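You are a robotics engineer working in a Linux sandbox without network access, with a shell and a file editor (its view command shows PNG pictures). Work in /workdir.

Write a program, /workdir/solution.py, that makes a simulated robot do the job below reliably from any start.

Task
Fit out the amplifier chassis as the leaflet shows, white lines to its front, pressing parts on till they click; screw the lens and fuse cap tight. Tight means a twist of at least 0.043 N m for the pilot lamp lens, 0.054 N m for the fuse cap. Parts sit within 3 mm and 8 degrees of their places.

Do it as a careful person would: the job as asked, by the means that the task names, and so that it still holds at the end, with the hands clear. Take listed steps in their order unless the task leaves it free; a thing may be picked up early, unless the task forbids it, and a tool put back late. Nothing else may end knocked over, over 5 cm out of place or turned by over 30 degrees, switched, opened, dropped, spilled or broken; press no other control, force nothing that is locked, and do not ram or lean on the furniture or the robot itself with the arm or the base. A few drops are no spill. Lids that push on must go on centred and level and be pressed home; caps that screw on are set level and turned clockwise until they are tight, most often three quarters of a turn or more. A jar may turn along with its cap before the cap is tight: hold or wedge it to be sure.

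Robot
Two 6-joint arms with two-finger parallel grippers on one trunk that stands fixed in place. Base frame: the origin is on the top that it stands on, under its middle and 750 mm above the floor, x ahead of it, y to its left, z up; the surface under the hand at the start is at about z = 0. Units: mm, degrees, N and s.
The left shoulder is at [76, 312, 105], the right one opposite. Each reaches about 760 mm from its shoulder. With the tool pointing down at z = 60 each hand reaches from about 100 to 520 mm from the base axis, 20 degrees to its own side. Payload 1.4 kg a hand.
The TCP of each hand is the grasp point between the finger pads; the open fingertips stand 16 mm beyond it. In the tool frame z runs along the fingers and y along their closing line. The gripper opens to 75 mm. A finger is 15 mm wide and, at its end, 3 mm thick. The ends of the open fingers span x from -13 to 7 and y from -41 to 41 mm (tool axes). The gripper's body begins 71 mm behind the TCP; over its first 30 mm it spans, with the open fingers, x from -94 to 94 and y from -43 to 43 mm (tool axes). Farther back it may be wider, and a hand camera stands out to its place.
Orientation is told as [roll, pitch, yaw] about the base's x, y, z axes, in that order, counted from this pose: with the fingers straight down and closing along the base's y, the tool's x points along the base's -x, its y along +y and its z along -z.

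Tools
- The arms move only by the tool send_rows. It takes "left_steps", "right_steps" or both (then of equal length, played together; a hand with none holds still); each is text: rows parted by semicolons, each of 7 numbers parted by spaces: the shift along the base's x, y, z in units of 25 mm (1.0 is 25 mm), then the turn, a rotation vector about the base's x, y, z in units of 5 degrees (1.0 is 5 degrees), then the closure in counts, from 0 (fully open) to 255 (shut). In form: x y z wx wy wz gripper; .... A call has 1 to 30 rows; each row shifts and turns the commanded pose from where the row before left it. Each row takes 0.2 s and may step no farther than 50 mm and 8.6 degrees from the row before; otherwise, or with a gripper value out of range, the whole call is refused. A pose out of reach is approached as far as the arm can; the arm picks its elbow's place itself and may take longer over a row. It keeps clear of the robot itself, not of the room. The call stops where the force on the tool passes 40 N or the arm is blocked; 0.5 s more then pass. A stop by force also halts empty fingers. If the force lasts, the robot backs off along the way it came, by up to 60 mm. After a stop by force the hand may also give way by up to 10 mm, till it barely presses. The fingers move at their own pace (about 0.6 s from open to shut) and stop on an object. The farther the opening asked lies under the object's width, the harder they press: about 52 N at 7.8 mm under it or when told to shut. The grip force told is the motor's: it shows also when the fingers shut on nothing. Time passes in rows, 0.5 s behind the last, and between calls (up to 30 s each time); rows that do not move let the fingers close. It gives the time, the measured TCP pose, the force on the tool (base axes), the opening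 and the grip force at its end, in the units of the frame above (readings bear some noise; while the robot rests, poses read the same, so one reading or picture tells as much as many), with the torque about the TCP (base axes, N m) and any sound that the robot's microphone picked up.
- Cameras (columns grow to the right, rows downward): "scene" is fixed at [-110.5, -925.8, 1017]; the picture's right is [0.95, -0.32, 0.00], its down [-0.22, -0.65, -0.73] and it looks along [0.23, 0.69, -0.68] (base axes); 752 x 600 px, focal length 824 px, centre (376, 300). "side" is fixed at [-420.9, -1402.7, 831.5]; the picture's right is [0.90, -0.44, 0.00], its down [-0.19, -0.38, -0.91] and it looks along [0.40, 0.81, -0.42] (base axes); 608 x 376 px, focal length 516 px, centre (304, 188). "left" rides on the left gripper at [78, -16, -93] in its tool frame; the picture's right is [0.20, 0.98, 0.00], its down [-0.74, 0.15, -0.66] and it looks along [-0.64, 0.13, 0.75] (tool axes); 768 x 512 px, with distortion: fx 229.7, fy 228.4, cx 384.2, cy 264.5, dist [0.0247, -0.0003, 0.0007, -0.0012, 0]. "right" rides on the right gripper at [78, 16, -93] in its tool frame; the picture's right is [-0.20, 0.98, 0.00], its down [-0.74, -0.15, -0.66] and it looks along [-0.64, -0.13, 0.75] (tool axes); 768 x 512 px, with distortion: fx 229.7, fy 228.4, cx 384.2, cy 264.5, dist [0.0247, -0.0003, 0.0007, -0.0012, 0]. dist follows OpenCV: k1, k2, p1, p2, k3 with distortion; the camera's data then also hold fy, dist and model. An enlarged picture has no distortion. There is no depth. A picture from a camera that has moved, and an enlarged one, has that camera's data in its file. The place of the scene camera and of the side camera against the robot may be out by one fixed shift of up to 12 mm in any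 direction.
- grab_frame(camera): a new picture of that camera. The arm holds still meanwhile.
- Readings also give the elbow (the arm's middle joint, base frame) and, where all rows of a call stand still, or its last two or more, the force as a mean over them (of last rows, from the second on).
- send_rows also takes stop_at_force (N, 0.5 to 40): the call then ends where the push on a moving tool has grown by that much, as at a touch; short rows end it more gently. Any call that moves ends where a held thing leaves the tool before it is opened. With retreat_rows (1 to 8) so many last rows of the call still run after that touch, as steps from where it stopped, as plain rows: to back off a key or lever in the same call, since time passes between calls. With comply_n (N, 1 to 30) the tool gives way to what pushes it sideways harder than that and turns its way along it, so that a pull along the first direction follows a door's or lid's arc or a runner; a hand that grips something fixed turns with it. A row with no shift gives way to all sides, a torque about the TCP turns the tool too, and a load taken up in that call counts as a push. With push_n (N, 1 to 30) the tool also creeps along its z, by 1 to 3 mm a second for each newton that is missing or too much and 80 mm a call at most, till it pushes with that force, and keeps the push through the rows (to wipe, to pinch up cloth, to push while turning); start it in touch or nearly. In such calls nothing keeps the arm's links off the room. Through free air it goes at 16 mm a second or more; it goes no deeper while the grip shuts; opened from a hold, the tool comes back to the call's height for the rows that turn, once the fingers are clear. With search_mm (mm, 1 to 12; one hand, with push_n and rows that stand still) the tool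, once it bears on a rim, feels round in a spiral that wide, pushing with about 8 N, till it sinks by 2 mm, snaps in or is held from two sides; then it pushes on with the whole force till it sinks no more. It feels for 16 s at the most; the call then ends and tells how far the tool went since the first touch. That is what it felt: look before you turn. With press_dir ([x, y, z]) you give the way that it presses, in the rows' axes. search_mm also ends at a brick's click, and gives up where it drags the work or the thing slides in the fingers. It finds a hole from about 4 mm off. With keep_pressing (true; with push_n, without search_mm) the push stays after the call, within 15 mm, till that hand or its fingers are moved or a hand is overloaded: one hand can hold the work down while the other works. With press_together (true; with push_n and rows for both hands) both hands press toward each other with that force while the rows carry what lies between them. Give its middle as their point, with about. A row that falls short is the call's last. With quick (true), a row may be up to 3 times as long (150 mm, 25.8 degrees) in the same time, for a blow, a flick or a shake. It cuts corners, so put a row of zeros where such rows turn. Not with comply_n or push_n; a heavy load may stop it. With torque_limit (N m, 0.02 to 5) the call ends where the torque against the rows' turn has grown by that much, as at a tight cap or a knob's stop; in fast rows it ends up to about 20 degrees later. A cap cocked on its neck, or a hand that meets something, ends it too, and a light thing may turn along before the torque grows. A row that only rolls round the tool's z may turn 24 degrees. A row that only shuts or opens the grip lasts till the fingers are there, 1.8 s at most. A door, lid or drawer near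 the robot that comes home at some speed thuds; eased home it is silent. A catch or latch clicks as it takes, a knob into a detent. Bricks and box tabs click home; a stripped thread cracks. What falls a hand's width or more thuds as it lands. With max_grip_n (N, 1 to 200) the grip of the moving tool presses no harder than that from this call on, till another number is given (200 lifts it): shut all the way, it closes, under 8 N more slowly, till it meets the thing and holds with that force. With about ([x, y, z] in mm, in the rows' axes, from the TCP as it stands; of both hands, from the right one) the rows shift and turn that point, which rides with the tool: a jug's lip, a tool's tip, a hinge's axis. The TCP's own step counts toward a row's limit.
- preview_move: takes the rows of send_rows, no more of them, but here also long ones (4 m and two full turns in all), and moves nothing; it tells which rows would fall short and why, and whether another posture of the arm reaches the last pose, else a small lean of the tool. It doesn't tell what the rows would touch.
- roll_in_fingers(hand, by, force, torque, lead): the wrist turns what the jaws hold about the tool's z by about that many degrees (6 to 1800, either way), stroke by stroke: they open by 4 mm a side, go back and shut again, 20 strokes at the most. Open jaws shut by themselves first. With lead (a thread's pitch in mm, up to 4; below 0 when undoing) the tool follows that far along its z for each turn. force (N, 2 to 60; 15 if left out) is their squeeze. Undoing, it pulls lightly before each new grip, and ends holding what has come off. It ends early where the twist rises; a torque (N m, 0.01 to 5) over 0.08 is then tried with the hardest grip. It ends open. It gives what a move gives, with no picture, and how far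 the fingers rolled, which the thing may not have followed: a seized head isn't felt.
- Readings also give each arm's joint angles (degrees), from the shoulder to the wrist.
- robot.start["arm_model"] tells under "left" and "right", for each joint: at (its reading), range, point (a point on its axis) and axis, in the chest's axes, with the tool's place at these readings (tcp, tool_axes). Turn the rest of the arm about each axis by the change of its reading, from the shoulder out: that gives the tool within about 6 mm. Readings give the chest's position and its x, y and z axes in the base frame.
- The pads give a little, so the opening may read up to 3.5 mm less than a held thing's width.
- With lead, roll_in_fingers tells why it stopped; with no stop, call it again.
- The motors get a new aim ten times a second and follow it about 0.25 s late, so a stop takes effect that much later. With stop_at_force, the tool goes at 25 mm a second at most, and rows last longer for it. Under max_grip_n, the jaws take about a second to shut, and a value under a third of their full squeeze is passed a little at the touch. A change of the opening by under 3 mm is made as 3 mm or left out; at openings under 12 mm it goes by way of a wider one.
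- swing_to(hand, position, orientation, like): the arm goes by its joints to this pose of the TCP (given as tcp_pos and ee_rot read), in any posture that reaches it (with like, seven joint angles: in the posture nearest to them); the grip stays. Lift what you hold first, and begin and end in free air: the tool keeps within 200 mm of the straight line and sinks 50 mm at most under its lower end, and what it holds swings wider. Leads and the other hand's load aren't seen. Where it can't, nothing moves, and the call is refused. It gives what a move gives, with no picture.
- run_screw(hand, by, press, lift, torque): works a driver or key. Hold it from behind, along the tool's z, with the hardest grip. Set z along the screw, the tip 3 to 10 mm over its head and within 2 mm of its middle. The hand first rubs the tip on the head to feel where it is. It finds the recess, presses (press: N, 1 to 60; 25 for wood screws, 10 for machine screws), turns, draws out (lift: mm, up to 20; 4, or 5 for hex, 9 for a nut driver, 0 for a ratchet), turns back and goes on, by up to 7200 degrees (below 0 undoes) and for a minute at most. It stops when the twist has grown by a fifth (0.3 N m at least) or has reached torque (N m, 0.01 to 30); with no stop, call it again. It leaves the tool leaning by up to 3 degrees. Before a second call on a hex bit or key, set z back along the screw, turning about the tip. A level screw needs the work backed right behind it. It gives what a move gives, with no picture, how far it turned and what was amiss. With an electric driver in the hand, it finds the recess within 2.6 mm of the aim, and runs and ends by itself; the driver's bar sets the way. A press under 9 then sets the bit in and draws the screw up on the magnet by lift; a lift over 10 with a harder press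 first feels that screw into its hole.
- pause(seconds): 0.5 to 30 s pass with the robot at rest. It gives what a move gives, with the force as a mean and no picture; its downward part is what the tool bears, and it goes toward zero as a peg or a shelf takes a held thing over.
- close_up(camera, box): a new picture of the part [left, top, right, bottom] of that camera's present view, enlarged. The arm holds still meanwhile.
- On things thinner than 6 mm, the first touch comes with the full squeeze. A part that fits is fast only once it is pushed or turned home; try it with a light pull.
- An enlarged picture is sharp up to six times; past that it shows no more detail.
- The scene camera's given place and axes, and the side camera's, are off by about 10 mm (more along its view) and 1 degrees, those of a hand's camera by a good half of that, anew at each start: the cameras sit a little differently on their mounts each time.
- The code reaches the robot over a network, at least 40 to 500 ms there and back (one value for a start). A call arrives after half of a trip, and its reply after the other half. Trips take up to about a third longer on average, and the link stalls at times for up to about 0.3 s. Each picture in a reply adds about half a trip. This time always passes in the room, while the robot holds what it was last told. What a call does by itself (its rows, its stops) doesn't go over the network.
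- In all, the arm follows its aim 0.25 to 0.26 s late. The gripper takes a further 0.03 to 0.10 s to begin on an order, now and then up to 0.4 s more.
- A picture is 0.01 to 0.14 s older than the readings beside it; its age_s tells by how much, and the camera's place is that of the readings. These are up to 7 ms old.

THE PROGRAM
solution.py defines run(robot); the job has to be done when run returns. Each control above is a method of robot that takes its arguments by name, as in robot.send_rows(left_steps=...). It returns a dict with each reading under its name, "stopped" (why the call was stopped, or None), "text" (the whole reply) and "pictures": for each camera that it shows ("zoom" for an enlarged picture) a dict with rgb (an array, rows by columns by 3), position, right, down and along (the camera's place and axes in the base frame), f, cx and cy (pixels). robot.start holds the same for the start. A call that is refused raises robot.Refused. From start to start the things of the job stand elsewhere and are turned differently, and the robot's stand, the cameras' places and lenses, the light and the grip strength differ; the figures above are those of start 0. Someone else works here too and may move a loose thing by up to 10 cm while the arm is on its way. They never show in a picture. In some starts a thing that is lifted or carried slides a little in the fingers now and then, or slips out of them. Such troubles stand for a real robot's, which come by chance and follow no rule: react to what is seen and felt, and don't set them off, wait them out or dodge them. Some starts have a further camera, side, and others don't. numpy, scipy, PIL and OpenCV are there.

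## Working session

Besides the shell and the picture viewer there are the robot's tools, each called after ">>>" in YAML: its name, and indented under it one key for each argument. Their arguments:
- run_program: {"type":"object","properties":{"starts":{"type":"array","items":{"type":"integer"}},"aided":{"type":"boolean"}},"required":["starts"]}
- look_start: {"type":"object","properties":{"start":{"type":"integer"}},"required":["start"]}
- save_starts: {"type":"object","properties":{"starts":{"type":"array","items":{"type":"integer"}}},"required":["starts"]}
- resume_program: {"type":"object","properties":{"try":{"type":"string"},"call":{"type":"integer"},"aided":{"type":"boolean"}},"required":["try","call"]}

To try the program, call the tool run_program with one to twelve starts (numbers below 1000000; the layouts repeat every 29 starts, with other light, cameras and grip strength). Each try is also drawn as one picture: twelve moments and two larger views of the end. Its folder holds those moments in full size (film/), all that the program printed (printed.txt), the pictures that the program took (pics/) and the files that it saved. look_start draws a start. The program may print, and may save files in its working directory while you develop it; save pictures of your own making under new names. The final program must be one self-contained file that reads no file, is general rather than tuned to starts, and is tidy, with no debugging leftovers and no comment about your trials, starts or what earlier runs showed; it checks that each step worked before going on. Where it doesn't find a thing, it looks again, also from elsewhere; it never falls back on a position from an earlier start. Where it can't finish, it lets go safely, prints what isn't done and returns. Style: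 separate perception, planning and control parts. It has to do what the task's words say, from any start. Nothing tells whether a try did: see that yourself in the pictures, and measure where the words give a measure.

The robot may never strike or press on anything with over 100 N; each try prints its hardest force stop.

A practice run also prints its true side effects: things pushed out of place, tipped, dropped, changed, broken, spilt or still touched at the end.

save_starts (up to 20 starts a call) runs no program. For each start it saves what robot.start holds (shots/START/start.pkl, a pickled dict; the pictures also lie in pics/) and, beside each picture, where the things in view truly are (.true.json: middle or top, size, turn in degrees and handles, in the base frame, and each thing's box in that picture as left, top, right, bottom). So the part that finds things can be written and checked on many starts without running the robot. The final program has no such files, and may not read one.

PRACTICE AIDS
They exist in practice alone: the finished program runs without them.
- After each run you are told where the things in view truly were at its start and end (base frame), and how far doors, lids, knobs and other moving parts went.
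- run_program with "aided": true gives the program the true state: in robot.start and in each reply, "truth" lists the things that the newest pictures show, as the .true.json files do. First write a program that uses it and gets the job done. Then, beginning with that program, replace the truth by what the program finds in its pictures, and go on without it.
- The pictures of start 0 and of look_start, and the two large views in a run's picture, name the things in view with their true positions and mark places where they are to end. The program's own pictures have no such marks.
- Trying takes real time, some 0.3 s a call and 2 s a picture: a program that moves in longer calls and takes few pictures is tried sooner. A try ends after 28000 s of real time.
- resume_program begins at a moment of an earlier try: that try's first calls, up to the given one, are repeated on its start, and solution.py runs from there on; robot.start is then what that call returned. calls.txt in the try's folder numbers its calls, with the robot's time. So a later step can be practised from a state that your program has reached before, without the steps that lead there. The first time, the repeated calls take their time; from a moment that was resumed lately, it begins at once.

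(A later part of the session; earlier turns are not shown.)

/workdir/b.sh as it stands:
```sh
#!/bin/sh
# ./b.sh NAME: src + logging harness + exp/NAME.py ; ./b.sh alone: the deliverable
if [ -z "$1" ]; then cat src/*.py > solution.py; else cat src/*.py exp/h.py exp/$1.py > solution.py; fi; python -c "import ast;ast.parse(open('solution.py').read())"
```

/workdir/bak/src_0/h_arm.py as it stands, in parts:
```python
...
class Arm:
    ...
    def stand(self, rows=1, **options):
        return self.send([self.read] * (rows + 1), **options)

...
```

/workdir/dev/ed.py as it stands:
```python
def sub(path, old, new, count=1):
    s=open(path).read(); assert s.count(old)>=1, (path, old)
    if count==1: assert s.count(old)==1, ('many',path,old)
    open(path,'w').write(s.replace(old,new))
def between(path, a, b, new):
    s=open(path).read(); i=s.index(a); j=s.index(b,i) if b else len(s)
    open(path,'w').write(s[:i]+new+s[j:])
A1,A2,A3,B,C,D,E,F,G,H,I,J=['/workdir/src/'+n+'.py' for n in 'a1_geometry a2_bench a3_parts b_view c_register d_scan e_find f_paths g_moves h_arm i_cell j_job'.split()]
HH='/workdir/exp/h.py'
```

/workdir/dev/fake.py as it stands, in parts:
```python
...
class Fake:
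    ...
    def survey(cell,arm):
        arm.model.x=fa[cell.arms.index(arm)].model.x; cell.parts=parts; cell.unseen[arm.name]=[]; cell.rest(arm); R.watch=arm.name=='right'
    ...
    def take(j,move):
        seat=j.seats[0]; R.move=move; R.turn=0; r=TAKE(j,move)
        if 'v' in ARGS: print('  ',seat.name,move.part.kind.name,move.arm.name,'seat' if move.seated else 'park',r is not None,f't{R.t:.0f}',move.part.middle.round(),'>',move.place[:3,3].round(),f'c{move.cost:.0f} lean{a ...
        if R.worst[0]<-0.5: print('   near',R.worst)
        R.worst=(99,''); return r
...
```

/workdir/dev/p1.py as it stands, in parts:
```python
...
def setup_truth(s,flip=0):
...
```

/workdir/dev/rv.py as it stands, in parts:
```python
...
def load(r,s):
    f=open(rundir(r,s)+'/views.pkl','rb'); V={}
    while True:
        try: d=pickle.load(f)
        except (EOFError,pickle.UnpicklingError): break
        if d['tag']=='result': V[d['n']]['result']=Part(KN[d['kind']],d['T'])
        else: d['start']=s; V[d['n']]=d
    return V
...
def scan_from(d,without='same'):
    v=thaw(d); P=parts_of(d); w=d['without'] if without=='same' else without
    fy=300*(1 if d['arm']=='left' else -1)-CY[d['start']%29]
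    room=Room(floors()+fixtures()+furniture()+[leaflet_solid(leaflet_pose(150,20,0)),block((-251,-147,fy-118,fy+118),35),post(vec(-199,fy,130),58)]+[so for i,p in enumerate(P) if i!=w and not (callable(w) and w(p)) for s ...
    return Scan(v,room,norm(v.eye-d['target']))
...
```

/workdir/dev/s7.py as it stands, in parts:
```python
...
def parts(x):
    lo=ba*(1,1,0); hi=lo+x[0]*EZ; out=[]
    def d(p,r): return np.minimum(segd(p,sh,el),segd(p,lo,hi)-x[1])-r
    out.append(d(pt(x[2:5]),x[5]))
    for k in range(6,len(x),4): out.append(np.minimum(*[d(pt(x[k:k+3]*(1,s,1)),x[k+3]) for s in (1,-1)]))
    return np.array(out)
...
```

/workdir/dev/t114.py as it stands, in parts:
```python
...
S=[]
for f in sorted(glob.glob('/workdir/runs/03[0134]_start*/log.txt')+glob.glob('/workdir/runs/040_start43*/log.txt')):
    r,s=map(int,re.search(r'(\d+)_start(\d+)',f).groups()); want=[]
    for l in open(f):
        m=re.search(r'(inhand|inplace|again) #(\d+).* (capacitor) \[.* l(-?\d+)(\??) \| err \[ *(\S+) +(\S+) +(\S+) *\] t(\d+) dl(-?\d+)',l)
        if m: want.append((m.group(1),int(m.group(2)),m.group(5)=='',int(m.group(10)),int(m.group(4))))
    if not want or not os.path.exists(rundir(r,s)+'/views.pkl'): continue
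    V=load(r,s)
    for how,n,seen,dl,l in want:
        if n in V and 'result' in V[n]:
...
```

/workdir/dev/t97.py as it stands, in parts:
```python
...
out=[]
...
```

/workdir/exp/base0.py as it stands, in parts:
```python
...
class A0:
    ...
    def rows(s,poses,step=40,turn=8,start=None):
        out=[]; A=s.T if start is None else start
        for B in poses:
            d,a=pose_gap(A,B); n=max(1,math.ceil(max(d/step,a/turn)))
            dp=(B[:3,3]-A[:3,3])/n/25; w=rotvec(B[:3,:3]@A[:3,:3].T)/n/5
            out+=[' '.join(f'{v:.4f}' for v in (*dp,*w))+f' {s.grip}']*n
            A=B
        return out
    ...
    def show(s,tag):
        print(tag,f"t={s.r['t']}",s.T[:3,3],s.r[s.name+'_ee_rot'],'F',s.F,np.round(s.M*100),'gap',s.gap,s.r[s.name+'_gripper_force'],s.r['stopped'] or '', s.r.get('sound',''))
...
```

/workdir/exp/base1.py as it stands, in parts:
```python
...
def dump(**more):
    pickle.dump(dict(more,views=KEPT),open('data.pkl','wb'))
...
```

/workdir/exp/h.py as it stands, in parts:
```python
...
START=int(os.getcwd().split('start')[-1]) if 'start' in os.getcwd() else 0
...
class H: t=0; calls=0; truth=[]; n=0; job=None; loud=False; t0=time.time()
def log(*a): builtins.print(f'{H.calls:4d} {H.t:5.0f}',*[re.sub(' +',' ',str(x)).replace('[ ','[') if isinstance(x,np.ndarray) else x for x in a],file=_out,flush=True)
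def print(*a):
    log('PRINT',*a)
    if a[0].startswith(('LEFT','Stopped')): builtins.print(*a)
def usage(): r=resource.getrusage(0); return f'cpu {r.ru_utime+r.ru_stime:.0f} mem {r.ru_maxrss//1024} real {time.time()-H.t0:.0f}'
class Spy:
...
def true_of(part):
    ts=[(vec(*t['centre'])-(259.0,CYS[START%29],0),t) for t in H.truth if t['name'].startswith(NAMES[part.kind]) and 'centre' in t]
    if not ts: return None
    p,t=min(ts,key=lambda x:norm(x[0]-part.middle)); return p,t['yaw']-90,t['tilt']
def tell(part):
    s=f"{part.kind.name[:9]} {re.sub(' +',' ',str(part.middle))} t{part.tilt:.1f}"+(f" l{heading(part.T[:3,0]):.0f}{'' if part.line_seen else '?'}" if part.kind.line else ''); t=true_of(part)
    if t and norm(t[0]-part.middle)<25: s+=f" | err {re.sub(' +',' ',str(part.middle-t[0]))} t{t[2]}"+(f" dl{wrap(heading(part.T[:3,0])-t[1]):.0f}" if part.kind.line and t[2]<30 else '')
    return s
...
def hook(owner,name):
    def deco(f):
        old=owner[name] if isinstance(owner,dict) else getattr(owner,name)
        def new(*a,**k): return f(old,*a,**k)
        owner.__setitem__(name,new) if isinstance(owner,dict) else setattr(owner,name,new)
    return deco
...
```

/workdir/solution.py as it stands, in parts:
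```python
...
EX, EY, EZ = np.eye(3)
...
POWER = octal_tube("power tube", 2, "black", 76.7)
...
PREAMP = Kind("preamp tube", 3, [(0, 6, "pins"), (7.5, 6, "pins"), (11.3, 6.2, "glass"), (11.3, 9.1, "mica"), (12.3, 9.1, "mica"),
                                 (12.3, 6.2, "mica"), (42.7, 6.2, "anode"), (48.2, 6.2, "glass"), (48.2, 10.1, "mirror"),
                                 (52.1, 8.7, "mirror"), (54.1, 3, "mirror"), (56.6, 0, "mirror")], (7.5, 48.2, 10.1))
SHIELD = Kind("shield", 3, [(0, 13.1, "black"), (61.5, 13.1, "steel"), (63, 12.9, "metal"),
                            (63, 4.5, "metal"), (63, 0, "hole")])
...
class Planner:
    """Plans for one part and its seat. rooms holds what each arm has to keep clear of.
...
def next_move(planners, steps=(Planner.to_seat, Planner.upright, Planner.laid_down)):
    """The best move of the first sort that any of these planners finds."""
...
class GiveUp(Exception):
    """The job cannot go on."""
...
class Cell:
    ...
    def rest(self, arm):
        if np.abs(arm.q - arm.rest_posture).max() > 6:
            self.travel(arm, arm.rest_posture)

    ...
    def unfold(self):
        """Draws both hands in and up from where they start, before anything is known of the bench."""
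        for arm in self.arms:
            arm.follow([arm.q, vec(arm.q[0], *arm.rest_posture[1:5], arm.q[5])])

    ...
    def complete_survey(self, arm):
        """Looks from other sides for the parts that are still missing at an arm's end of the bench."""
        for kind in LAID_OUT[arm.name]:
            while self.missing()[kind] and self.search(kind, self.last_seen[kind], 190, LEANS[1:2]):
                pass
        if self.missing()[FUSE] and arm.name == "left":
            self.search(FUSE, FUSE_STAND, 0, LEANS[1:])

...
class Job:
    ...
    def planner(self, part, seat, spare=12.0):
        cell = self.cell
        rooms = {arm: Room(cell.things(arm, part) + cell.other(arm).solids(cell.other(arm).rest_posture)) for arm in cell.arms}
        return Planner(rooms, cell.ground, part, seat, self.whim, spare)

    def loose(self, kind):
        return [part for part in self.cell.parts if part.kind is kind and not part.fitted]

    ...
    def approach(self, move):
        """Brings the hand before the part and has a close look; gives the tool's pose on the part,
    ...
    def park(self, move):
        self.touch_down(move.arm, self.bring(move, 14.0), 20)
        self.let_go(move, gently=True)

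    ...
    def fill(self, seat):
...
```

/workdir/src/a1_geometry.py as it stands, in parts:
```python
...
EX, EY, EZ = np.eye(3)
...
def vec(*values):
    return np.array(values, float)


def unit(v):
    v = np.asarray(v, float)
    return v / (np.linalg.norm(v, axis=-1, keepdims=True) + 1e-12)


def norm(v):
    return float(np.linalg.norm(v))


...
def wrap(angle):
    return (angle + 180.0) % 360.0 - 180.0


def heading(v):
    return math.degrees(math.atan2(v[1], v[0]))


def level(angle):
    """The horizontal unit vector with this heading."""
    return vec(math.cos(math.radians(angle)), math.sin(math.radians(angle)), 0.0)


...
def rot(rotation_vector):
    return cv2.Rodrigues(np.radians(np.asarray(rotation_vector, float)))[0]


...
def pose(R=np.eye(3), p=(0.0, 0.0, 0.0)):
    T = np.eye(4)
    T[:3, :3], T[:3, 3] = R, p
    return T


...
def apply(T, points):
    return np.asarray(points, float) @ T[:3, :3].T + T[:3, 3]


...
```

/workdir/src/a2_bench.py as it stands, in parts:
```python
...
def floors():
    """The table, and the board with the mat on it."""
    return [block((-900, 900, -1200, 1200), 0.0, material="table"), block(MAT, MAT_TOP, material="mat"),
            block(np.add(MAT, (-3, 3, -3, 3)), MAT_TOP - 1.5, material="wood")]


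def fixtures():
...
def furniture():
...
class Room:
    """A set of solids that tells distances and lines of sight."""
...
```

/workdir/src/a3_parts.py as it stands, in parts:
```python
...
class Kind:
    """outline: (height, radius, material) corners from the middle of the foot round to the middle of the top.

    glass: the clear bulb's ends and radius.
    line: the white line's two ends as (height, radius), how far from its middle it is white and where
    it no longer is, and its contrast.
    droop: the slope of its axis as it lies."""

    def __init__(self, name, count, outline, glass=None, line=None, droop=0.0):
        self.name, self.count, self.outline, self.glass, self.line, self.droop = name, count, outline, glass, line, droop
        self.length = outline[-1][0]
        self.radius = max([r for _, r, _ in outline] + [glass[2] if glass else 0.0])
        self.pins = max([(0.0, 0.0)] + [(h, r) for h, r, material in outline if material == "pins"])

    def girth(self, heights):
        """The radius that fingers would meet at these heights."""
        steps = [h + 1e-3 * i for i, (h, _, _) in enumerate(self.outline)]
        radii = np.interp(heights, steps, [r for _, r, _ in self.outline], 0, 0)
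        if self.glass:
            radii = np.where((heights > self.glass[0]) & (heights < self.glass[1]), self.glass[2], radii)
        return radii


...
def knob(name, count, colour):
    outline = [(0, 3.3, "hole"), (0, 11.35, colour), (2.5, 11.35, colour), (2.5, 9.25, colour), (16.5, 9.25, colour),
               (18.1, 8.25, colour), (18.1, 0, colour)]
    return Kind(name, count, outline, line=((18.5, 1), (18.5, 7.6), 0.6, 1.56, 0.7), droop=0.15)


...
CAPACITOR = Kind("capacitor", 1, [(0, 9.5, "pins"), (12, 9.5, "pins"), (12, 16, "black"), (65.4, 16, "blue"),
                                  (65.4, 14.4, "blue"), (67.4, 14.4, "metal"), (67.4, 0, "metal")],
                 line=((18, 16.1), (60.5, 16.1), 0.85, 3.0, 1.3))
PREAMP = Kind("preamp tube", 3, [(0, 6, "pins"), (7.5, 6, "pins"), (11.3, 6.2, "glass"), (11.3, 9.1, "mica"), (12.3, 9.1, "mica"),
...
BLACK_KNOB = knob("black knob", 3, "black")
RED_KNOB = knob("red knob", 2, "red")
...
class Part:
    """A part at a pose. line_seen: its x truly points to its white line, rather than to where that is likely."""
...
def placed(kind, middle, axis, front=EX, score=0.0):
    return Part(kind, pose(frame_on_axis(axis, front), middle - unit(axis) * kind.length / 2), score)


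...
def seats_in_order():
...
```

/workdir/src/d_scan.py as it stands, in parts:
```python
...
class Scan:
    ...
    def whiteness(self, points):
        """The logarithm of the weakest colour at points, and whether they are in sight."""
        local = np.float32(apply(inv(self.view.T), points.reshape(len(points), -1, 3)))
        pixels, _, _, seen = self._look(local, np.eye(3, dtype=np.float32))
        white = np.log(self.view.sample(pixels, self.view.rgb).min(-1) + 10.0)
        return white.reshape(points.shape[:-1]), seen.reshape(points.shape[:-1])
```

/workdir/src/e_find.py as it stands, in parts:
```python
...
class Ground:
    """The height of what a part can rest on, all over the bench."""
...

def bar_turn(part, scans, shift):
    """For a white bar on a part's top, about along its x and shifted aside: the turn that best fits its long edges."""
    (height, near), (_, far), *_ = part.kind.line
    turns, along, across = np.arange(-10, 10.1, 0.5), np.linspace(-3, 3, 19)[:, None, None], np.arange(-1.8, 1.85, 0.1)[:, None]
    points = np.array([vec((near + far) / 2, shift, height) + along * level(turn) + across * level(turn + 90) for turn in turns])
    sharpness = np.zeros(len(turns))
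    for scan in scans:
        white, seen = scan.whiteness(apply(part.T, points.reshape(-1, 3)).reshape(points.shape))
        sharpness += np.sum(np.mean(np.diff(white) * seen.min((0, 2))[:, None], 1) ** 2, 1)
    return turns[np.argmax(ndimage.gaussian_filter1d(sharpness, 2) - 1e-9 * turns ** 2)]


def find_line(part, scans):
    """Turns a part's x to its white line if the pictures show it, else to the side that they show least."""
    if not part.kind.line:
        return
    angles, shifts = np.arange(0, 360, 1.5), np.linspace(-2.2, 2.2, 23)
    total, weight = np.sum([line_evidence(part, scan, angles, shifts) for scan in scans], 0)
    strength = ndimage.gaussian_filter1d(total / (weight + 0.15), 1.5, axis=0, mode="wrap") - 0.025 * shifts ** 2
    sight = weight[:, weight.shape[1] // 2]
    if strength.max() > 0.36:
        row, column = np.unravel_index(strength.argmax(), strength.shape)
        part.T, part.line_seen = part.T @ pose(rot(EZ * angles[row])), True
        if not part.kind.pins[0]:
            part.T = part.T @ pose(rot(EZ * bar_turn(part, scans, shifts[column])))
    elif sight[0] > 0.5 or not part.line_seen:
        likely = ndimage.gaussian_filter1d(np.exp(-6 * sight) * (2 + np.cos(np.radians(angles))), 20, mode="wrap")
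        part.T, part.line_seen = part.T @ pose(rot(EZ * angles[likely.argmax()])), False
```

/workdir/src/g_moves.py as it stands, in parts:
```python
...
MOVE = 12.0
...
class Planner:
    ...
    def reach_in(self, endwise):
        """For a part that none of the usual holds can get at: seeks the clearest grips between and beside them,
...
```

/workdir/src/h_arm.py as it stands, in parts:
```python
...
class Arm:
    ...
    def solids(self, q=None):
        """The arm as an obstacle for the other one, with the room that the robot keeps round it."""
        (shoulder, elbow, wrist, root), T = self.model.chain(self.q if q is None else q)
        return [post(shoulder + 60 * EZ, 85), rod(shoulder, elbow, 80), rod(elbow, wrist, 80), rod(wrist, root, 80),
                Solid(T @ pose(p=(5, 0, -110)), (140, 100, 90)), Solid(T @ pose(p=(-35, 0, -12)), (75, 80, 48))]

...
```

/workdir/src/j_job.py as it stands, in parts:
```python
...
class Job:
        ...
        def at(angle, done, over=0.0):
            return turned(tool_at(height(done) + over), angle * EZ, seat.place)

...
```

View /workdir/v/lids.png

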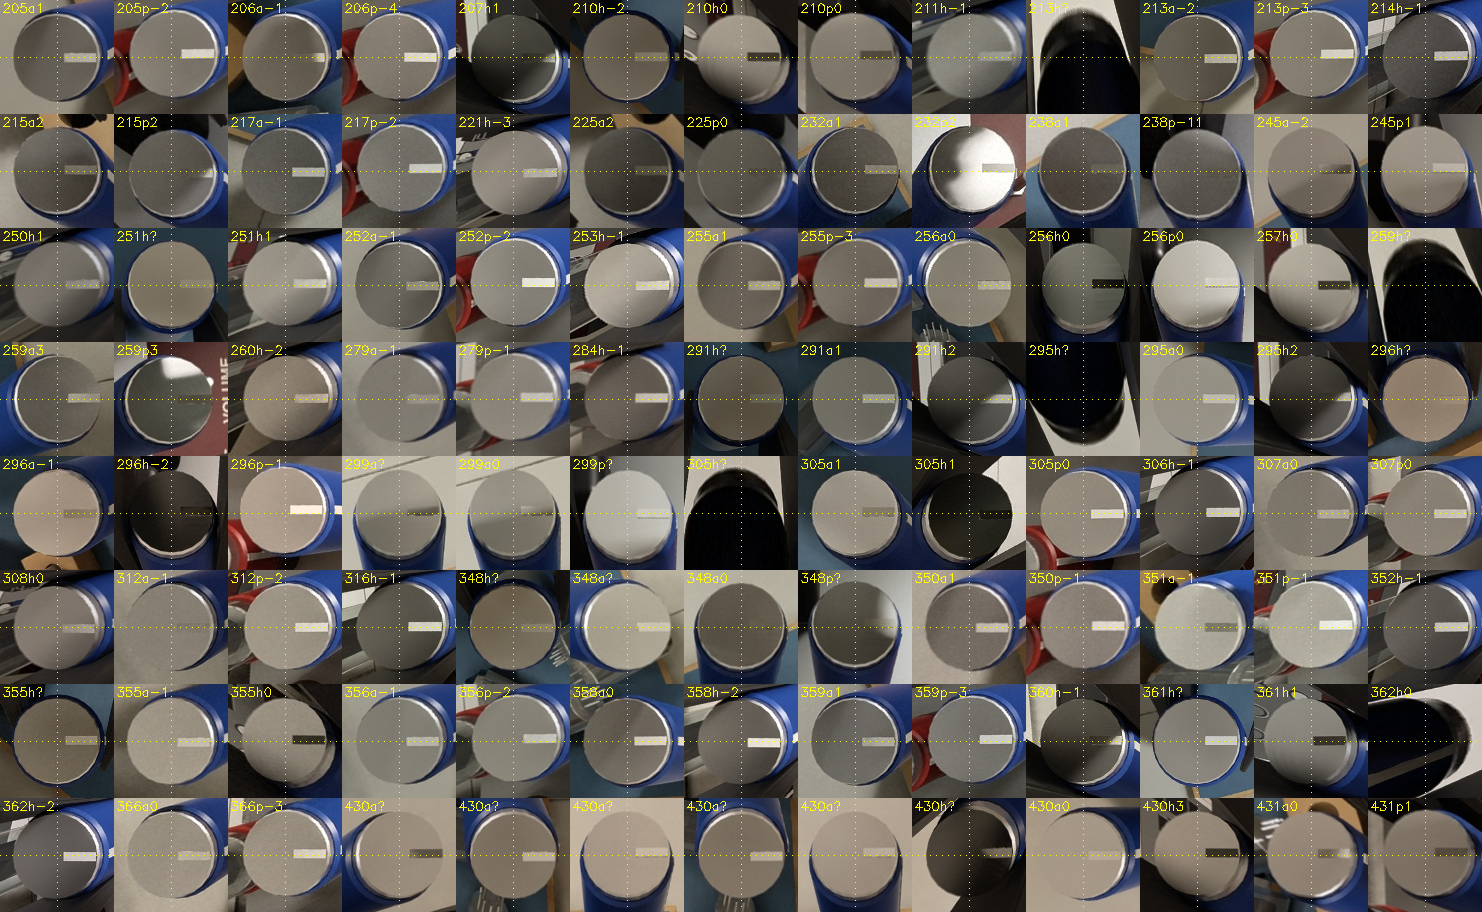

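```bash
cd /workdir; cat > dev/t116.py <<'E'
exec(open('/workdir/dev/rv.py').read())
S=pickle.load(open('/workdir/dev/cap.pkl','rb')); rows=[]
def bar(part,scan,h=67.6,mid=7.8,half=4.0,wide=3.2):
    turns, along, across = np.arange(-14, 14.1, 0.5), np.linspace(-half, half, 21)[:, None, None], np.arange(-wide, wide+.05, 0.1)[:, None]
    points = np.array([vec(mid, 0, h) + along * level(turn) + across * level(turn + 90) for turn in turns])
    white, seen = scan.whiteness(apply(part.T, points.reshape(-1, 3)).reshape(points.shape))
    s=np.sum(np.mean(np.diff(white) * seen.min((0, 2))[:, None], 1) ** 2, 1); s=ndimage.gaussian_filter1d(s,2)
    return turns[s.argmax()],s.max(),s.min()
for x in S:
    if not x['seen']: continue
    p=Part(CAPACITOR,x['d']['resT']); sc=scan_from(x['d']); t,a,b=bar(p,sc); e=wrap(heading((p.T@pose(rot(EZ*t)))[:3,0])-x['true'])
    rows.append((x['how'][2],x['start'],x['dl'],e,1000*a,a/max(b,1e-9),x['n']))
pickle.dump(rows,open('/tmp/rows.pkl','wb'))
rows.sort(key=lambda r:r[4])
for i in range(0,len(rows),12):
    R=rows[i:i+12]; print(f'{R[0][4]:.2f}',' '.join(f'{r[0]}{r[2]}>{r[3]:.1f}({r[5]:.1f})' for r in R))
E
python dev/t116.py
```

```text
1.23 a1>-5.3(5.8) p0>-0.1(2.8) p-11>-1.0(3.5) a0>0.3(3.4) a0>-0.3(4.4) a0>-2.8(4.8) p2>3.6(3.2) a-1>7.5(2.9) a-1>-0.0(10.3) a-1>-0.5(2.9) a0>-5.3(1.7) p1>3.0(2.5)
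11.68 a1>-0.9(2.8) a1>-0.9(2.2) a0>0.5(3.0) h-3>-0.2(5.9) a1>0.0(12.3) h-1>0.1(2.6) a-1>0.0(5.0) a-1>0.5(5.0) h-2>-0.5(10.1) a-1>2.0(2.8) a-1>0.5(5.0) a-1>0.0(2.6)
19.00 a1>0.2(5.6) a2>0.2(6.7) a1>0.9(4.1) p3>0.5(3.3) h3>4.1(3.1) a1>-0.6(3.8) a0>-1.5(6.1) a0>2.3(7.3) p-3>0.5(3.1) h1>0.2(2.9) a0>0.5(4.5) h0>0.4(3.9)
30.00 a-1>0.7(4.5) a-1>-0.5(5.5) p2>-1.0(4.7) h0>-0.3(4.4) h2>2.2(3.9) a0>-0.1(5.2) h1>1.1(2.9) h1>1.7(6.6) p0>-0.8(3.1) a1>0.4(6.2) p0>-1.7(3.9) h0>-2.6(5.7)
40.99 p-1>0.0(3.5) p1>-1.7(3.6) h1>0.3(3.7) h-1>0.0(12.9) p1>-0.6(7.4) h-2>-0.1(5.8) p1>-0.4(3.3) a-2>1.4(7.0) h0>-0.3(4.0) h-2>0.3(3.9) p-1>0.1(3.1) a2>0.0(4.3)
48.03 a-1>-0.4(4.7) p1>2.3(5.9) h-1>0.9(6.1) p0>0.2(21.1) h0>0.2(5.9) h0>14.1(3.8) p-1>0.7(4.7) h-1>12.9(3.2) h2>0.9(3.6) h-2>1.6(5.3) a-1>0.5(4.9) a0>0.2(4.5)
54.24 h-3>0.9(5.9) p-4>0.1(3.5) p0>-0.6(3.3) a0>0.5(6.2) a0>0.9(9.2) p-2>0.4(5.6) p-1>-0.1(4.2) a0>0.9(5.7) h-1>1.4(6.6) p-3>0.4(5.1) h-11>-0.5(7.7) h-1>1.3(7.2)
83.28 a3>1.0(5.8) a0>-0.5(3.3) a1>0.5(6.1) p1>1.0(5.0) a1>-0.3(5.0) p-2>-0.5(4.6) a-1>0.0(4.9) p-1>0.1(3.7) p0>-0.3(4.1) p-3>-0.2(7.5) h2>-0.6(3.9) p-2>-0.1(5.2)
99.66 p-2>0.2(6.0) p4>0.5(6.7) p-2>0.7(7.7) a1>0.1(3.4) a1>0.5(3.5) p0>0.1(5.9) a2>-0.5(6.1) a2>0.0(5.5) a1>0.0(5.7) a-1>0.0(5.8) a1>-0.5(4.2) h-1>2.1(8.8)
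122.65 p1>0.0(5.8) p0>-0.6(4.0) p-1>0.4(6.7) p-2>0.6(5.6) h2>0.8(4.2) p-2>0.6(5.7) p-3>-0.1(5.2) h-2>-0.6(7.8) a1>-0.3(8.3) p0>0.5(6.3) p-4>0.6(5.8) h1>0.3(6.2)
155.94 p-2>0.0(5.1) p-2>-0.4(5.0) h-1>-0.0(3.7) p-3>0.6(8.8) p-2>0.8(7.1) p-2>0.7(6.5) p-4>-0.8(6.3) a1>0.0(6.1) a-1>0.0(7.4) a-2>0.3(7.2) a0>0.9(4.9) p-3>0.6(7.8)
207.37 a-1>0.0(5.6) p-2>-0.3(7.8) a-1>0.4(5.4) p-3>0.4(7.5) a-1>-0.3(4.5) a1>-0.5(9.1) a-1>0.2(6.3) h2>-1.4(3.9) h1>0.7(3.9) h0>-0.2(3.6) a1>-0.3(6.2) h-1>0.4(4.8)
300.50 h0>0.4(3.8) h-2>-0.2(4.8) a0>-0.1(5.5) a-2>0.3(6.8) h-1>0.2(5.4) h0>-0.2(3.9) h-1>-0.5(2.9) h1>0.6(5.5) h-1>0.7(6.2) h3>-0.2(5.2) h0>-0.4(4.4) h-2>-0.4(6.0)
471.67 h-2>-0.2(7.6) h-1>0.0(6.6) h-2>-0.4(6.5) h-1>0.3(7.4) h-1>1.0(8.1) h0>0.2(7.1) h0>0.7(7.2) h-3>-1.4(3.8) h-1>0.7(9.3) h0>0.3(4.4) h0>-0.4(4.5)
```

```bash
cd /workdir; cat > /tmp/e4.py <<'E'
exec(open('/workdir/dev/ed.py').read())
sub(A3,'''    droop: the slope of its axis as it lies."""

    def __init__(self, name, count, outline, glass=None, line=None, droop=0.0):
        self.name, self.count, self.outline, self.glass, self.line, self.droop = name, count, outline, glass, line, droop
''','''    bar: the stretch of that line on the top: its height, the radius of its middle, and half the length and
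    width within which its edges are sought.
    droop: the slope of its axis as it lies."""

    def __init__(self, name, count, outline, glass=None, line=None, droop=0.0, bar=None):
        self.name, self.count, self.outline, self.glass = name, count, outline, glass
        self.line, self.bar, self.droop = line, bar, droop
''')
sub(A3,"0.6, 1.56, 0.7), droop=0.15)","0.6, 1.56, 0.7), droop=0.15, bar=(18.5, 4.3, 3.0, 1.8))")
sub(A3,"0.85, 3.0, 1.3))","0.85, 3.0, 1.3), bar=(67.6, 7.8, 4.0, 3.2))")
between(E,'def bar_turn(','def find_line(','''def bar_turn(part, scans, shift):
    """For the bar on a part's top, about along its x and shifted aside: the turn that best fits its long edges,
    or none if they hardly show."""
    height, middle, length, width = part.kind.bar
    turns, along, across = np.arange(-14, 14.1, 0.5), np.linspace(-length, length, 19)[:, None, None], np.arange(-width, width + 0.05, 0.1)[:, None]
    points = np.array([vec(middle, shift, height) + along * level(turn) + across * level(turn + 90) for turn in turns])
    sharpness = np.zeros(len(turns))
    for scan in scans:
        if unit(scan.view.eye - part.at(height)) @ part.axis > 0.15:
            white, seen = scan.whiteness(apply(part.T, points.reshape(-1, 3)).reshape(points.shape))
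            sharpness += np.sum(np.mean(np.diff(white) * seen.min((0, 2))[:, None], 1) ** 2, 1)
    sharpness = ndimage.gaussian_filter1d(sharpness, 2)
    return turns[sharpness.argmax()] if sharpness.max() > max(0.011, 1.2 * sharpness[[0, -1]].max()) else 0.0


''')
sub(E,'''    if strength.max() > 0.36:
        row, column = np.unravel_index(strength.argmax(), strength.shape)
        part.T, part.line_seen = part.T @ pose(rot(EZ * angles[row])), True
        if not part.kind.pins[0]:
            part.T = part.T @ pose(rot(EZ * bar_turn(part, scans, shifts[column])))
''','''    if strength.max() > 0.36:
        row, column = np.unravel_index(strength.argmax(), strength.shape)
        part.T, part.line_seen = part.T @ pose(rot(EZ * angles[row])), True
        if part.kind.bar:
            part.T = part.T @ pose(rot(EZ * bar_turn(part, scans, shifts[column])))
''')
E
python /tmp/e4.py
sed -e 's/(capacitor)/(black kno|red knob)/' -e 's/cap.pkl/knob.pkl/' -e "s/03\[0134\]_start/03[134]_start/" -e "s/m.group(4))))/m.group(4)),m.group(3)))/" -e "s/for how,n,seen,dl,l in want/for how,n,seen,dl,l,kn in want/" -e "s/run=r,/run=r,kn=kn,/" dev/t114.py | head -12 > dev/t117.py; python dev/t117.py
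cat > dev/t118.py <<'E'
exec(open('/workdir/dev/rv.py').read())
old={}; exec(compile(''.join(open(f).read() for f in sorted(glob.glob('/workdir/bak/src_15/*.py'))),'o','exec'),old)
S=pickle.load(open(f'/workdir/dev/{sys.argv[1]}.pkl','rb')); R=[]
for x in S:
    if not x['seen']: continue
    k=CAPACITOR if 'kn' not in x else BLACK_KNOB if x['kn'][0]=='b' else RED_KNOB; sc=scan_from(x['d']); e=[]
    for f in (old['find_line'],find_line):
        p=Part(k,x['d']['resT'].copy()); p.line_seen=True; f(p,[sc]); e.append(wrap(heading(p.T[:3,0])-x['true']))
    R.append((x['how'],*e,x['start'],x['n']))
for how in('again','inhand','inplace'):
    a=np.array([r[1:3] for r in R if r[0]==how]); print(how,len(a),'rms',np.sqrt((a**2).mean(0)),'max',np.abs(a).max(0))
for r in R:
    if max(abs(r[1]),abs(r[2]))>3.5: print(r[0],f'{r[1]:.1f} {r[2]:.1f}',r[3:])
E
(python dev/t118.py cap > /tmp/a.txt & python dev/t118.py knob > /tmp/b.txt; wait); cat /tmp/a.txt /tmp/b.txt
```

```text
again 61 rms [0.97 0.78] max [2.95 2.95]
inhand 57 rms [2.04 1.86] max [11.02 11.02]
inplace 49 rms [2.17 1.83] max [11.02 11.02]
inhand -11.0 -11.0 (238, 42)
inplace -11.0 -11.0 (238, 43)
inplace 3.6 0.1 (284, 56)
inplace 3.6 -0.4 (431, 42)  File "/workdir/dev/t117.py", line 12
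    if n in V and 'result' in V[n]:
IndentationError: expected an indented block after 'if' statement on line 12
Traceback (most recent call last):
  File "/workdir/dev/t118.py", line 3, in <module>
    S=pickle.load(open(f'/workdir/dev/{sys.argv[1]}.pkl','rb')); R=[]
                  ~~~~^^^^^^^^^^^^^^^^^^^^^^^^^^^^^^^^^^^^^^^^
FileNotFoundError: [Errno 2] No such file or directory: '/workdir/dev/knob.pkl'
```

```bash
cd /workdir; cat > /tmp/e5.py <<'E'
exec(open('/workdir/dev/ed.py').read())
between(E,'    if strength.max() > 0.36:',None,'''    row, column = np.unravel_index(strength.argmax(), strength.shape)
    shows = strength[row, column] > 0.36
    if shows:
        part.T, part.line_seen = part.T @ pose(rot(EZ * angles[row])), True
    elif sight[0] > 0.5 or not part.line_seen:
        likely = ndimage.gaussian_filter1d(np.exp(-6 * sight) * (2 + np.cos(np.radians(angles))), 20, mode="wrap")
        part.T, part.line_seen = part.T @ pose(rot(EZ * angles[likely.argmax()])), False
    if part.line_seen and part.kind.bar:
        part.T = part.T @ pose(rot(EZ * bar_turn(part, scans, shows * shifts[column])))
''')
E
python /tmp/e5.py
sed -e 's/(capacitor)/(black kno|red knob)/' -e 's/cap.pkl/knob.pkl/' -e "s/03\[0134\]_start/03[134]_start/" -e "s/m.group(4))))/m.group(4)),m.group(3)))/" -e "s/for how,n,seen,dl,l in want/for how,n,seen,dl,l,kn in want/" -e "s/run=r,/run=r,kn=kn,/" dev/t114.py | head -14 > dev/t117.py; python dev/t117.py
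(python dev/t118.py cap > /tmp/a.txt & python dev/t118.py knob > /tmp/b.txt; wait); cat /tmp/a.txt /tmp/b.txt
```

```text
552
again 61 rms [0.97 0.73] max [2.95 2.35]
inhand 57 rms [2.04 1.76] max [11.02 11.02]
inplace 49 rms [2.17 1.77] max [11.02 11.02]
inhand -11.0 -11.0 (238, 42)
inplace -11.0 -11.0 (238, 43)
inhand 2.6 3.6 (259, 42)
inplace 3.6 0.1 (284, 56)
inplace 3.6 -0.4 (431, 42)
again 207 rms [0.76 0.76] max [2.86 2.86]
inhand 215 rms [1.19 1.22] max [4.36 4.36]
inplace 130 rms [0.71 0.71] max [2.39 2.39]
inhand 4.3 4.3 (256, 90)
inhand 4.4 4.4 (279, 114)
inhand -3.1 -3.6 (291, 91)
inhand 3.6 3.6 (366, 97)
```

```bash
cd /workdir; cat > /tmp/e6.py <<'E'
exec(open('/workdir/dev/ed.py').read())
sub(E,'''    sharpness = ndimage.gaussian_filter1d(sharpness, 2)
    return turns[sharpness.argmax()] if sharpness.max() > max(0.011, 1.2 * sharpness[[0, -1]].max()) else 0.0
''','''    turn = turns[ndimage.gaussian_filter1d(sharpness, 2).argmax()]
    return turn if sharpness.max() > 0.012 and abs(turn) < 13 else 0.0
''')
E
python /tmp/e6.py
(python dev/t118.py cap > /tmp/a.txt & python dev/t118.py knob > /tmp/b.txt; wait); cat /tmp/a.txt /tmp/b.txt
```

```text
again 61 rms [0.97 0.69] max [2.95 2.35]
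inhand 57 rms [2.04 0.99] max [11.02  3.59]
inplace 49 rms [2.17 1.77] max [11.02 11.02]
inhand -11.0 -0.5 (238, 42)
inplace -11.0 -11.0 (238, 43)
inhand 2.6 3.6 (259, 42)
inplace 3.6 0.1 (284, 56)
inplace 3.6 -0.4 (431, 42)
again 207 rms [0.76 0.76] max [2.86 2.86]
inhand 215 rms [1.19 1.22] max [4.36 4.36]
inplace 130 rms [0.71 0.71] max [2.39 2.39]
inhand 4.3 4.3 (256, 90)
inhand 4.4 4.4 (279, 114)
inhand -3.1 -3.6 (291, 91)
inhand 3.6 3.6 (366, 97)
```

```bash
cd /workdir; cat > exp/x7.py <<'E'

# the tube under the tray alone; parts laid far away and forgotten
CAP_REAL=2400
FAR={18:(PREAMP,4,[(-170,715),(-170,690),(-170,660)]),1:(PREAMP,4,[(-130,660),(-150,630),(-150,600)]),7:(SHIELD,7,[(-270,-570),(-250,-580),(-200,-580)]),0:(POWER,0,[(-290,480),(-260,500)])}
H.far=None
@hook(Arm,'picture')
def _(old,arm,box=None):
    if time.time()-H.t0>CAP_REAL and not H.__dict__.get('over'): H.over=True; raise GiveUp('TIME')
    return old(arm,box)
@hook(Planner,'_spots')
def _(old,pl,arm,size,count,along=0*EX):
    return [(vec(*s,0),3.0*i) for i,s in enumerate(H.far)] if H.far and along.any() else old(pl,arm,size,count,along)
@hook(Job,'nudge')
def _(old,job,m,tool):
    p=m.part; log('  NUDGE way',m.place[:3,3]-p.T[:3,3],'tip',apply(tool,16*EZ),'z',tool[:3,2]*10,'true',true_of(p))
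    old(job,m,tool); log('  NUDGED',tell(p),'true',true_of(p))
@hook(Job,'run')
def _(old,job):
    cell=job.cell; cell.unfold()
    for arm in cell.arms: cell.survey(arm)
    for arm in cell.arms: cell.complete_survey(arm)
    if START%29==23:
        for p in cell.parts:
            if p.kind is POWER and p.middle[0]<100: p.fitted=True
        job.seats=job.seats[:1]
    else:
        kind,i,spots=FAR[START%29]; job.seats=[job.seats[i]]
        for attempt in range(5):
            H.far=spots; m=next_move([job.planner(p,job.seats[0]) for p in job.loose(kind)],(Planner.laid_down,)); H.far=None
            if m is None: raise GiveUp('cannot lay far')
            tool=job.approach(m)
            if tool is not None: break
        was=m.part.middle; job.take(m,tool); job.park(m); cell.rest(m.arm); log('LAID FAR',tell(m.part))
        cell.parts.remove(m.part); cell.last_seen[kind]=was
        for p in job.loose(kind): p.fitted=True
    H.armed=True
    job.fill(job.seats[0]); job.seats.pop(0)
@hook(Job,'park')
def _(old,job,m):
    old(job,m)
    if H.__dict__.get('armed') and (m.part.middle[0]<100 if START%29==23 else m.part.tilt<30): raise GiveUp('FREED '+tell(m.part))
E
./b.sh x7; python -c "print([(s,s%29) for s in (632,661,690,719,748,777,627,610,616,609)])"; sed -n 1,30p dev/fake.py | cut -c1-200; python -m pyflakes solution.py 2>/dev/null | head
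```

```text
[(632, 23), (661, 23), (690, 23), (719, 23), (748, 23), (777, 23), (627, 18), (610, 1), (616, 7), (609, 0)]
import sys
ARGS=sys.argv[1:]; sys.argv=['x']
exec(open('/workdir/dev/p1.py').read().split("if __name__")[0])
import traceback
class Fake:
    class Refused(Exception): pass
    def __init__(s,st):
        s.start=st; s.t=0; s.calls=0; s.pics=0
        s.cmd={n:pose_from_reading(st[n+'_tcp_pos'],st[n+'_ee_rot']) for n in('left','right')}; s.at=dict(s.cmd); s.gap={n:75.0 for n in s.cmd}; s.turn=0; s.worst=(99,''); s.snapped=set()
    def reply(s,stopped=None,text=''):
        r={'stopped':stopped,'text':text}; s.calls+=1
        for n,T in s.at.items():
            r[n+'_tcp_pos']=T[:3,3]; r[n+'_ee_rot']=Rotation.from_matrix(T[:3,:3]@TOOL_DOWN.T).as_euler('xyz',degrees=True); r[n+'_finger_gap']=s.gap[n]; r[n+'_joint angles']=[0]*7
        return r
    def pause(s,seconds): s.t+=seconds; return s.reply()
    def send_rows(s,left_steps=None,right_steps=None,torque_limit=None,max_grip_n=None):
        n='left' if left_steps else 'right'; arm=next(a for a in s.job.cell.arms if a.name==n); text=''; s.t+=0.6
        rows=[vec(*r.split()) for r in (left_steps or right_steps).split(';')]; assert len(rows)<=30
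        for r in rows:
            if not np.isfinite(r).all(): raise ValueError('nan row')
            if norm(r[:3])>2 or norm(r[3:6])*5>8.6: print('   REFUSED',r); raise s.Refused('row too long')
        for r in rows:
            s.t+=0.2; C=s.cmd[n]=pose(rot(r[3:6]*5)@s.cmd[n][:3,:3],s.cmd[n][:3,3]+25*r[:3]); q=arm.kinematics.inverse(C)
            if np.isnan(q).any(): print('   NAN pose',n,C[:3,3],arm.q); continue
            want=75*(1-r[6]/255)
            if want>s.gap[n] or r[6]<255: s.gap[n]=want
            elif not arm.part: s.gap[n]=s.move.gap if s.move else 0
            pressing=False
            if arm.part:
                seat=s.job.seats[0]
```

```bash
cd /workdir; cat > dev/t119.py <<'E'
import sys
ARGS=sys.argv[1:]; sys.argv=['x']
exec(open('/workdir/dev/p1.py').read().split("if __name__")[0])
ground=Ground()
def chain(s,k,si,x,y,h):
    arms,parts=setup_truth(s); seat=seats_in_order()[si]
    parts=[p for p in parts if norm((p.middle-(x,y,0))[:2])>40]
    p=placed(k,vec(x,y,k.radius-0.5),level(h)-k.droop*EZ,EZ); out=[]; t=time.time()
    for step in range(6):
        def pl(spare=12): return [Planner({a:Room(floors()+fixtures()+furniture()+[so for o in parts for so in o.solids()]+a.stand()+arms[1-i].solids()) for i,a in enumerate(arms)},ground,p,seat,0.0,spare)]
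        m=next_move(pl()); how='usual'
        if m is None: m=next_move(pl(),[Planner.nudged_free]); how='nudge'
        if m is None: m=next_move([x.reach_in(e) for e in (0,1) for x in pl(12)]); how='r12'
        if m is None: m=next_move([x.reach_in(e) for e in (0,1) for x in pl(7)]); how='r7'
        if m is None: m=next_move(pl(),[Planner.nudged_anyhow]); how='anyhow'
        if m is None: out.append('NO MOVE'); break
        p.nudges+=[(p.middle,EX)]*(m.stroke is not None); p.T=m.place; out.append(f'{how}:{m.cost:.0f}>{p.middle.round().astype(int)}t{p.tilt:.0f}')
        if p.tilt<30: break
    print(s,k.name,(x,y,h),*out,f'{time.time()-t:.0f}s',flush=True)
if ARGS[0]=='far':
    for s,y in ((18,705),(18,738),(1,738),(7,738)):
        for h in (0,90,180,270):
            chain(s,PREAMP,4,-170,min(y,720) if h%180 else y,h)
else:
    for i in range(4): chain(23,POWER,0,165,441,103)
E
(timeout 560 python dev/t119.py far > /tmp/a.txt 2>&1 & timeout 560 python dev/t119.py tray > /tmp/b.txt 2>&1; wait); cat /tmp/a.txt /tmp/b.txt
```

```text
18 preamp tube (-170, 705, 0) r12:59>[-80 430  19]t90 usual:19>[-80 430  37]t0 17s
18 preamp tube (-170, 705, 90) usual:55>[-80 355  19]t90 usual:25>[ 70 175  87]t0 4s
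18 preamp tube (-170, 705, 180) r12:52>[-80 430  19]t90 usual:19>[-80 430  37]t0 18s
18 preamp tube (-170, 705, 270) usual:31>[-110  430   37]t0 1s
18 preamp tube (-170, 738, 0) anyhow:48>[-170  728   10]t90 r12:81>[-95 340  19]t90 usual:40>[-80 430  19]t90 usual:19>[-80 430  37]t0 454s
18 preamp tube (-170, 720, 90) r12:56>[-80 355  19]t90 usual:25>[ 70 175  87]t0 8s
23 power tube (165, 441, 103) anyhow:36>[164 447  16]t93 r12:60>[-155  520   16]t93 usual:21>[-95 430  47]t0 102s
23 power tube (165, 441, 103) anyhow:37>[164 447  16]t93 r12:60>[-155  520   16]t93 usual:21>[-95 430  47]t0 108s
23 power tube (165, 441, 103) anyhow:38>[164 446  16]t93 r12:61>[-155  520   16]t93 usual:21>[-95 430  47]t0 110s
23 power tube (165, 441, 103) anyhow:35>[163 450  16]t93 r12:57>[-155  520   16]t93 usual:21>[-95 430  47]t0 110s
```

```bash
cd /workdir; ls; ls bak | tail -8; cat b.sh; cat exp/x7.py; wc -l src/*.py solution.py
```

```text
b.sh
bak
dev
exp
l.sh
pics
runs
shots
solution.py
src
start0
v
src_2
src_3
src_4
src_5
src_6
src_7
src_8
src_9
#!/bin/sh
# ./b.sh NAME: src + logging harness + exp/NAME.py ; ./b.sh alone: the deliverable
if [ -z "$1" ]; then cat src/*.py > solution.py; else cat src/*.py exp/h.py exp/$1.py > solution.py; fi; python -c "import ast;ast.parse(open('solution.py').read())"

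# the tube under the tray alone; parts laid far away and forgotten
CAP_REAL=2400
FAR={18:(PREAMP,4,[(-170,715),(-170,690),(-170,660)]),1:(PREAMP,4,[(-130,660),(-150,630),(-150,600)]),7:(SHIELD,7,[(-270,-570),(-250,-580),(-200,-580)]),0:(POWER,0,[(-290,480),(-260,500)])}
H.far=None
@hook(Arm,'picture')
def _(old,arm,box=None):
    if time.time()-H.t0>CAP_REAL and not H.__dict__.get('over'): H.over=True; raise GiveUp('TIME')
    return old(arm,box)
@hook(Planner,'_spots')
def _(old,pl,arm,size,count,along=0*EX):
    return [(vec(*s,0),3.0*i) for i,s in enumerate(H.far)] if H.far and along.any() else old(pl,arm,size,count,along)
@hook(Job,'nudge')
def _(old,job,m,tool):
    p=m.part; log('  NUDGE way',m.place[:3,3]-p.T[:3,3],'tip',apply(tool,16*EZ),'z',tool[:3,2]*10,'true',true_of(p))
    old(job,m,tool); log('  NUDGED',tell(p),'true',true_of(p))
@hook(Job,'run')
def _(old,job):
    cell=job.cell; cell.unfold()
    for arm in cell.arms: cell.survey(arm)
    for arm in cell.arms: cell.complete_survey(arm)
    if START%29==23:
        for p in cell.parts:
            if p.kind is POWER and p.middle[0]<100: p.fitted=True
        job.seats=job.seats[:1]
    else:
        kind,i,spots=FAR[START%29]; job.seats=[job.seats[i]]
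        for attempt in range(5):
            H.far=spots; m=next_move([job.planner(p,job.seats[0]) for p in job.loose(kind)],(Planner.laid_down,)); H.far=None
            if m is None: raise GiveUp('cannot lay far')
            tool=job.approach(m)
            if tool is not None: break
        was=m.part.middle; job.take(m,tool); job.park(m); cell.rest(m.arm); log('LAID FAR',tell(m.part))
        cell.parts.remove(m.part); cell.last_seen[kind]=was
        for p in job.loose(kind): p.fitted=True
    H.armed=True
    job.fill(job.seats[0]); job.seats.pop(0)
@hook(Job,'park')
def _(old,job,m):
    old(job,m)
    if H.__dict__.get('armed') and (m.part.middle[0]<100 if START%29==23 else m.part.tilt<30): raise GiveUp('FREED '+tell(m.part))
   227 src/a1_geometry.py
   155 src/a2_bench.py
   148 src/a3_parts.py
    68 src/b_view.py
   387 src/c_register.py
   201 src/d_scan.py
   328 src/e_find.py
   191 src/f_paths.py
   445 src/g_moves.py
   234 src/h_arm.py
   275 src/i_cell.py
   427 src/j_job.py
  3294 solution.py
  6380 total
```

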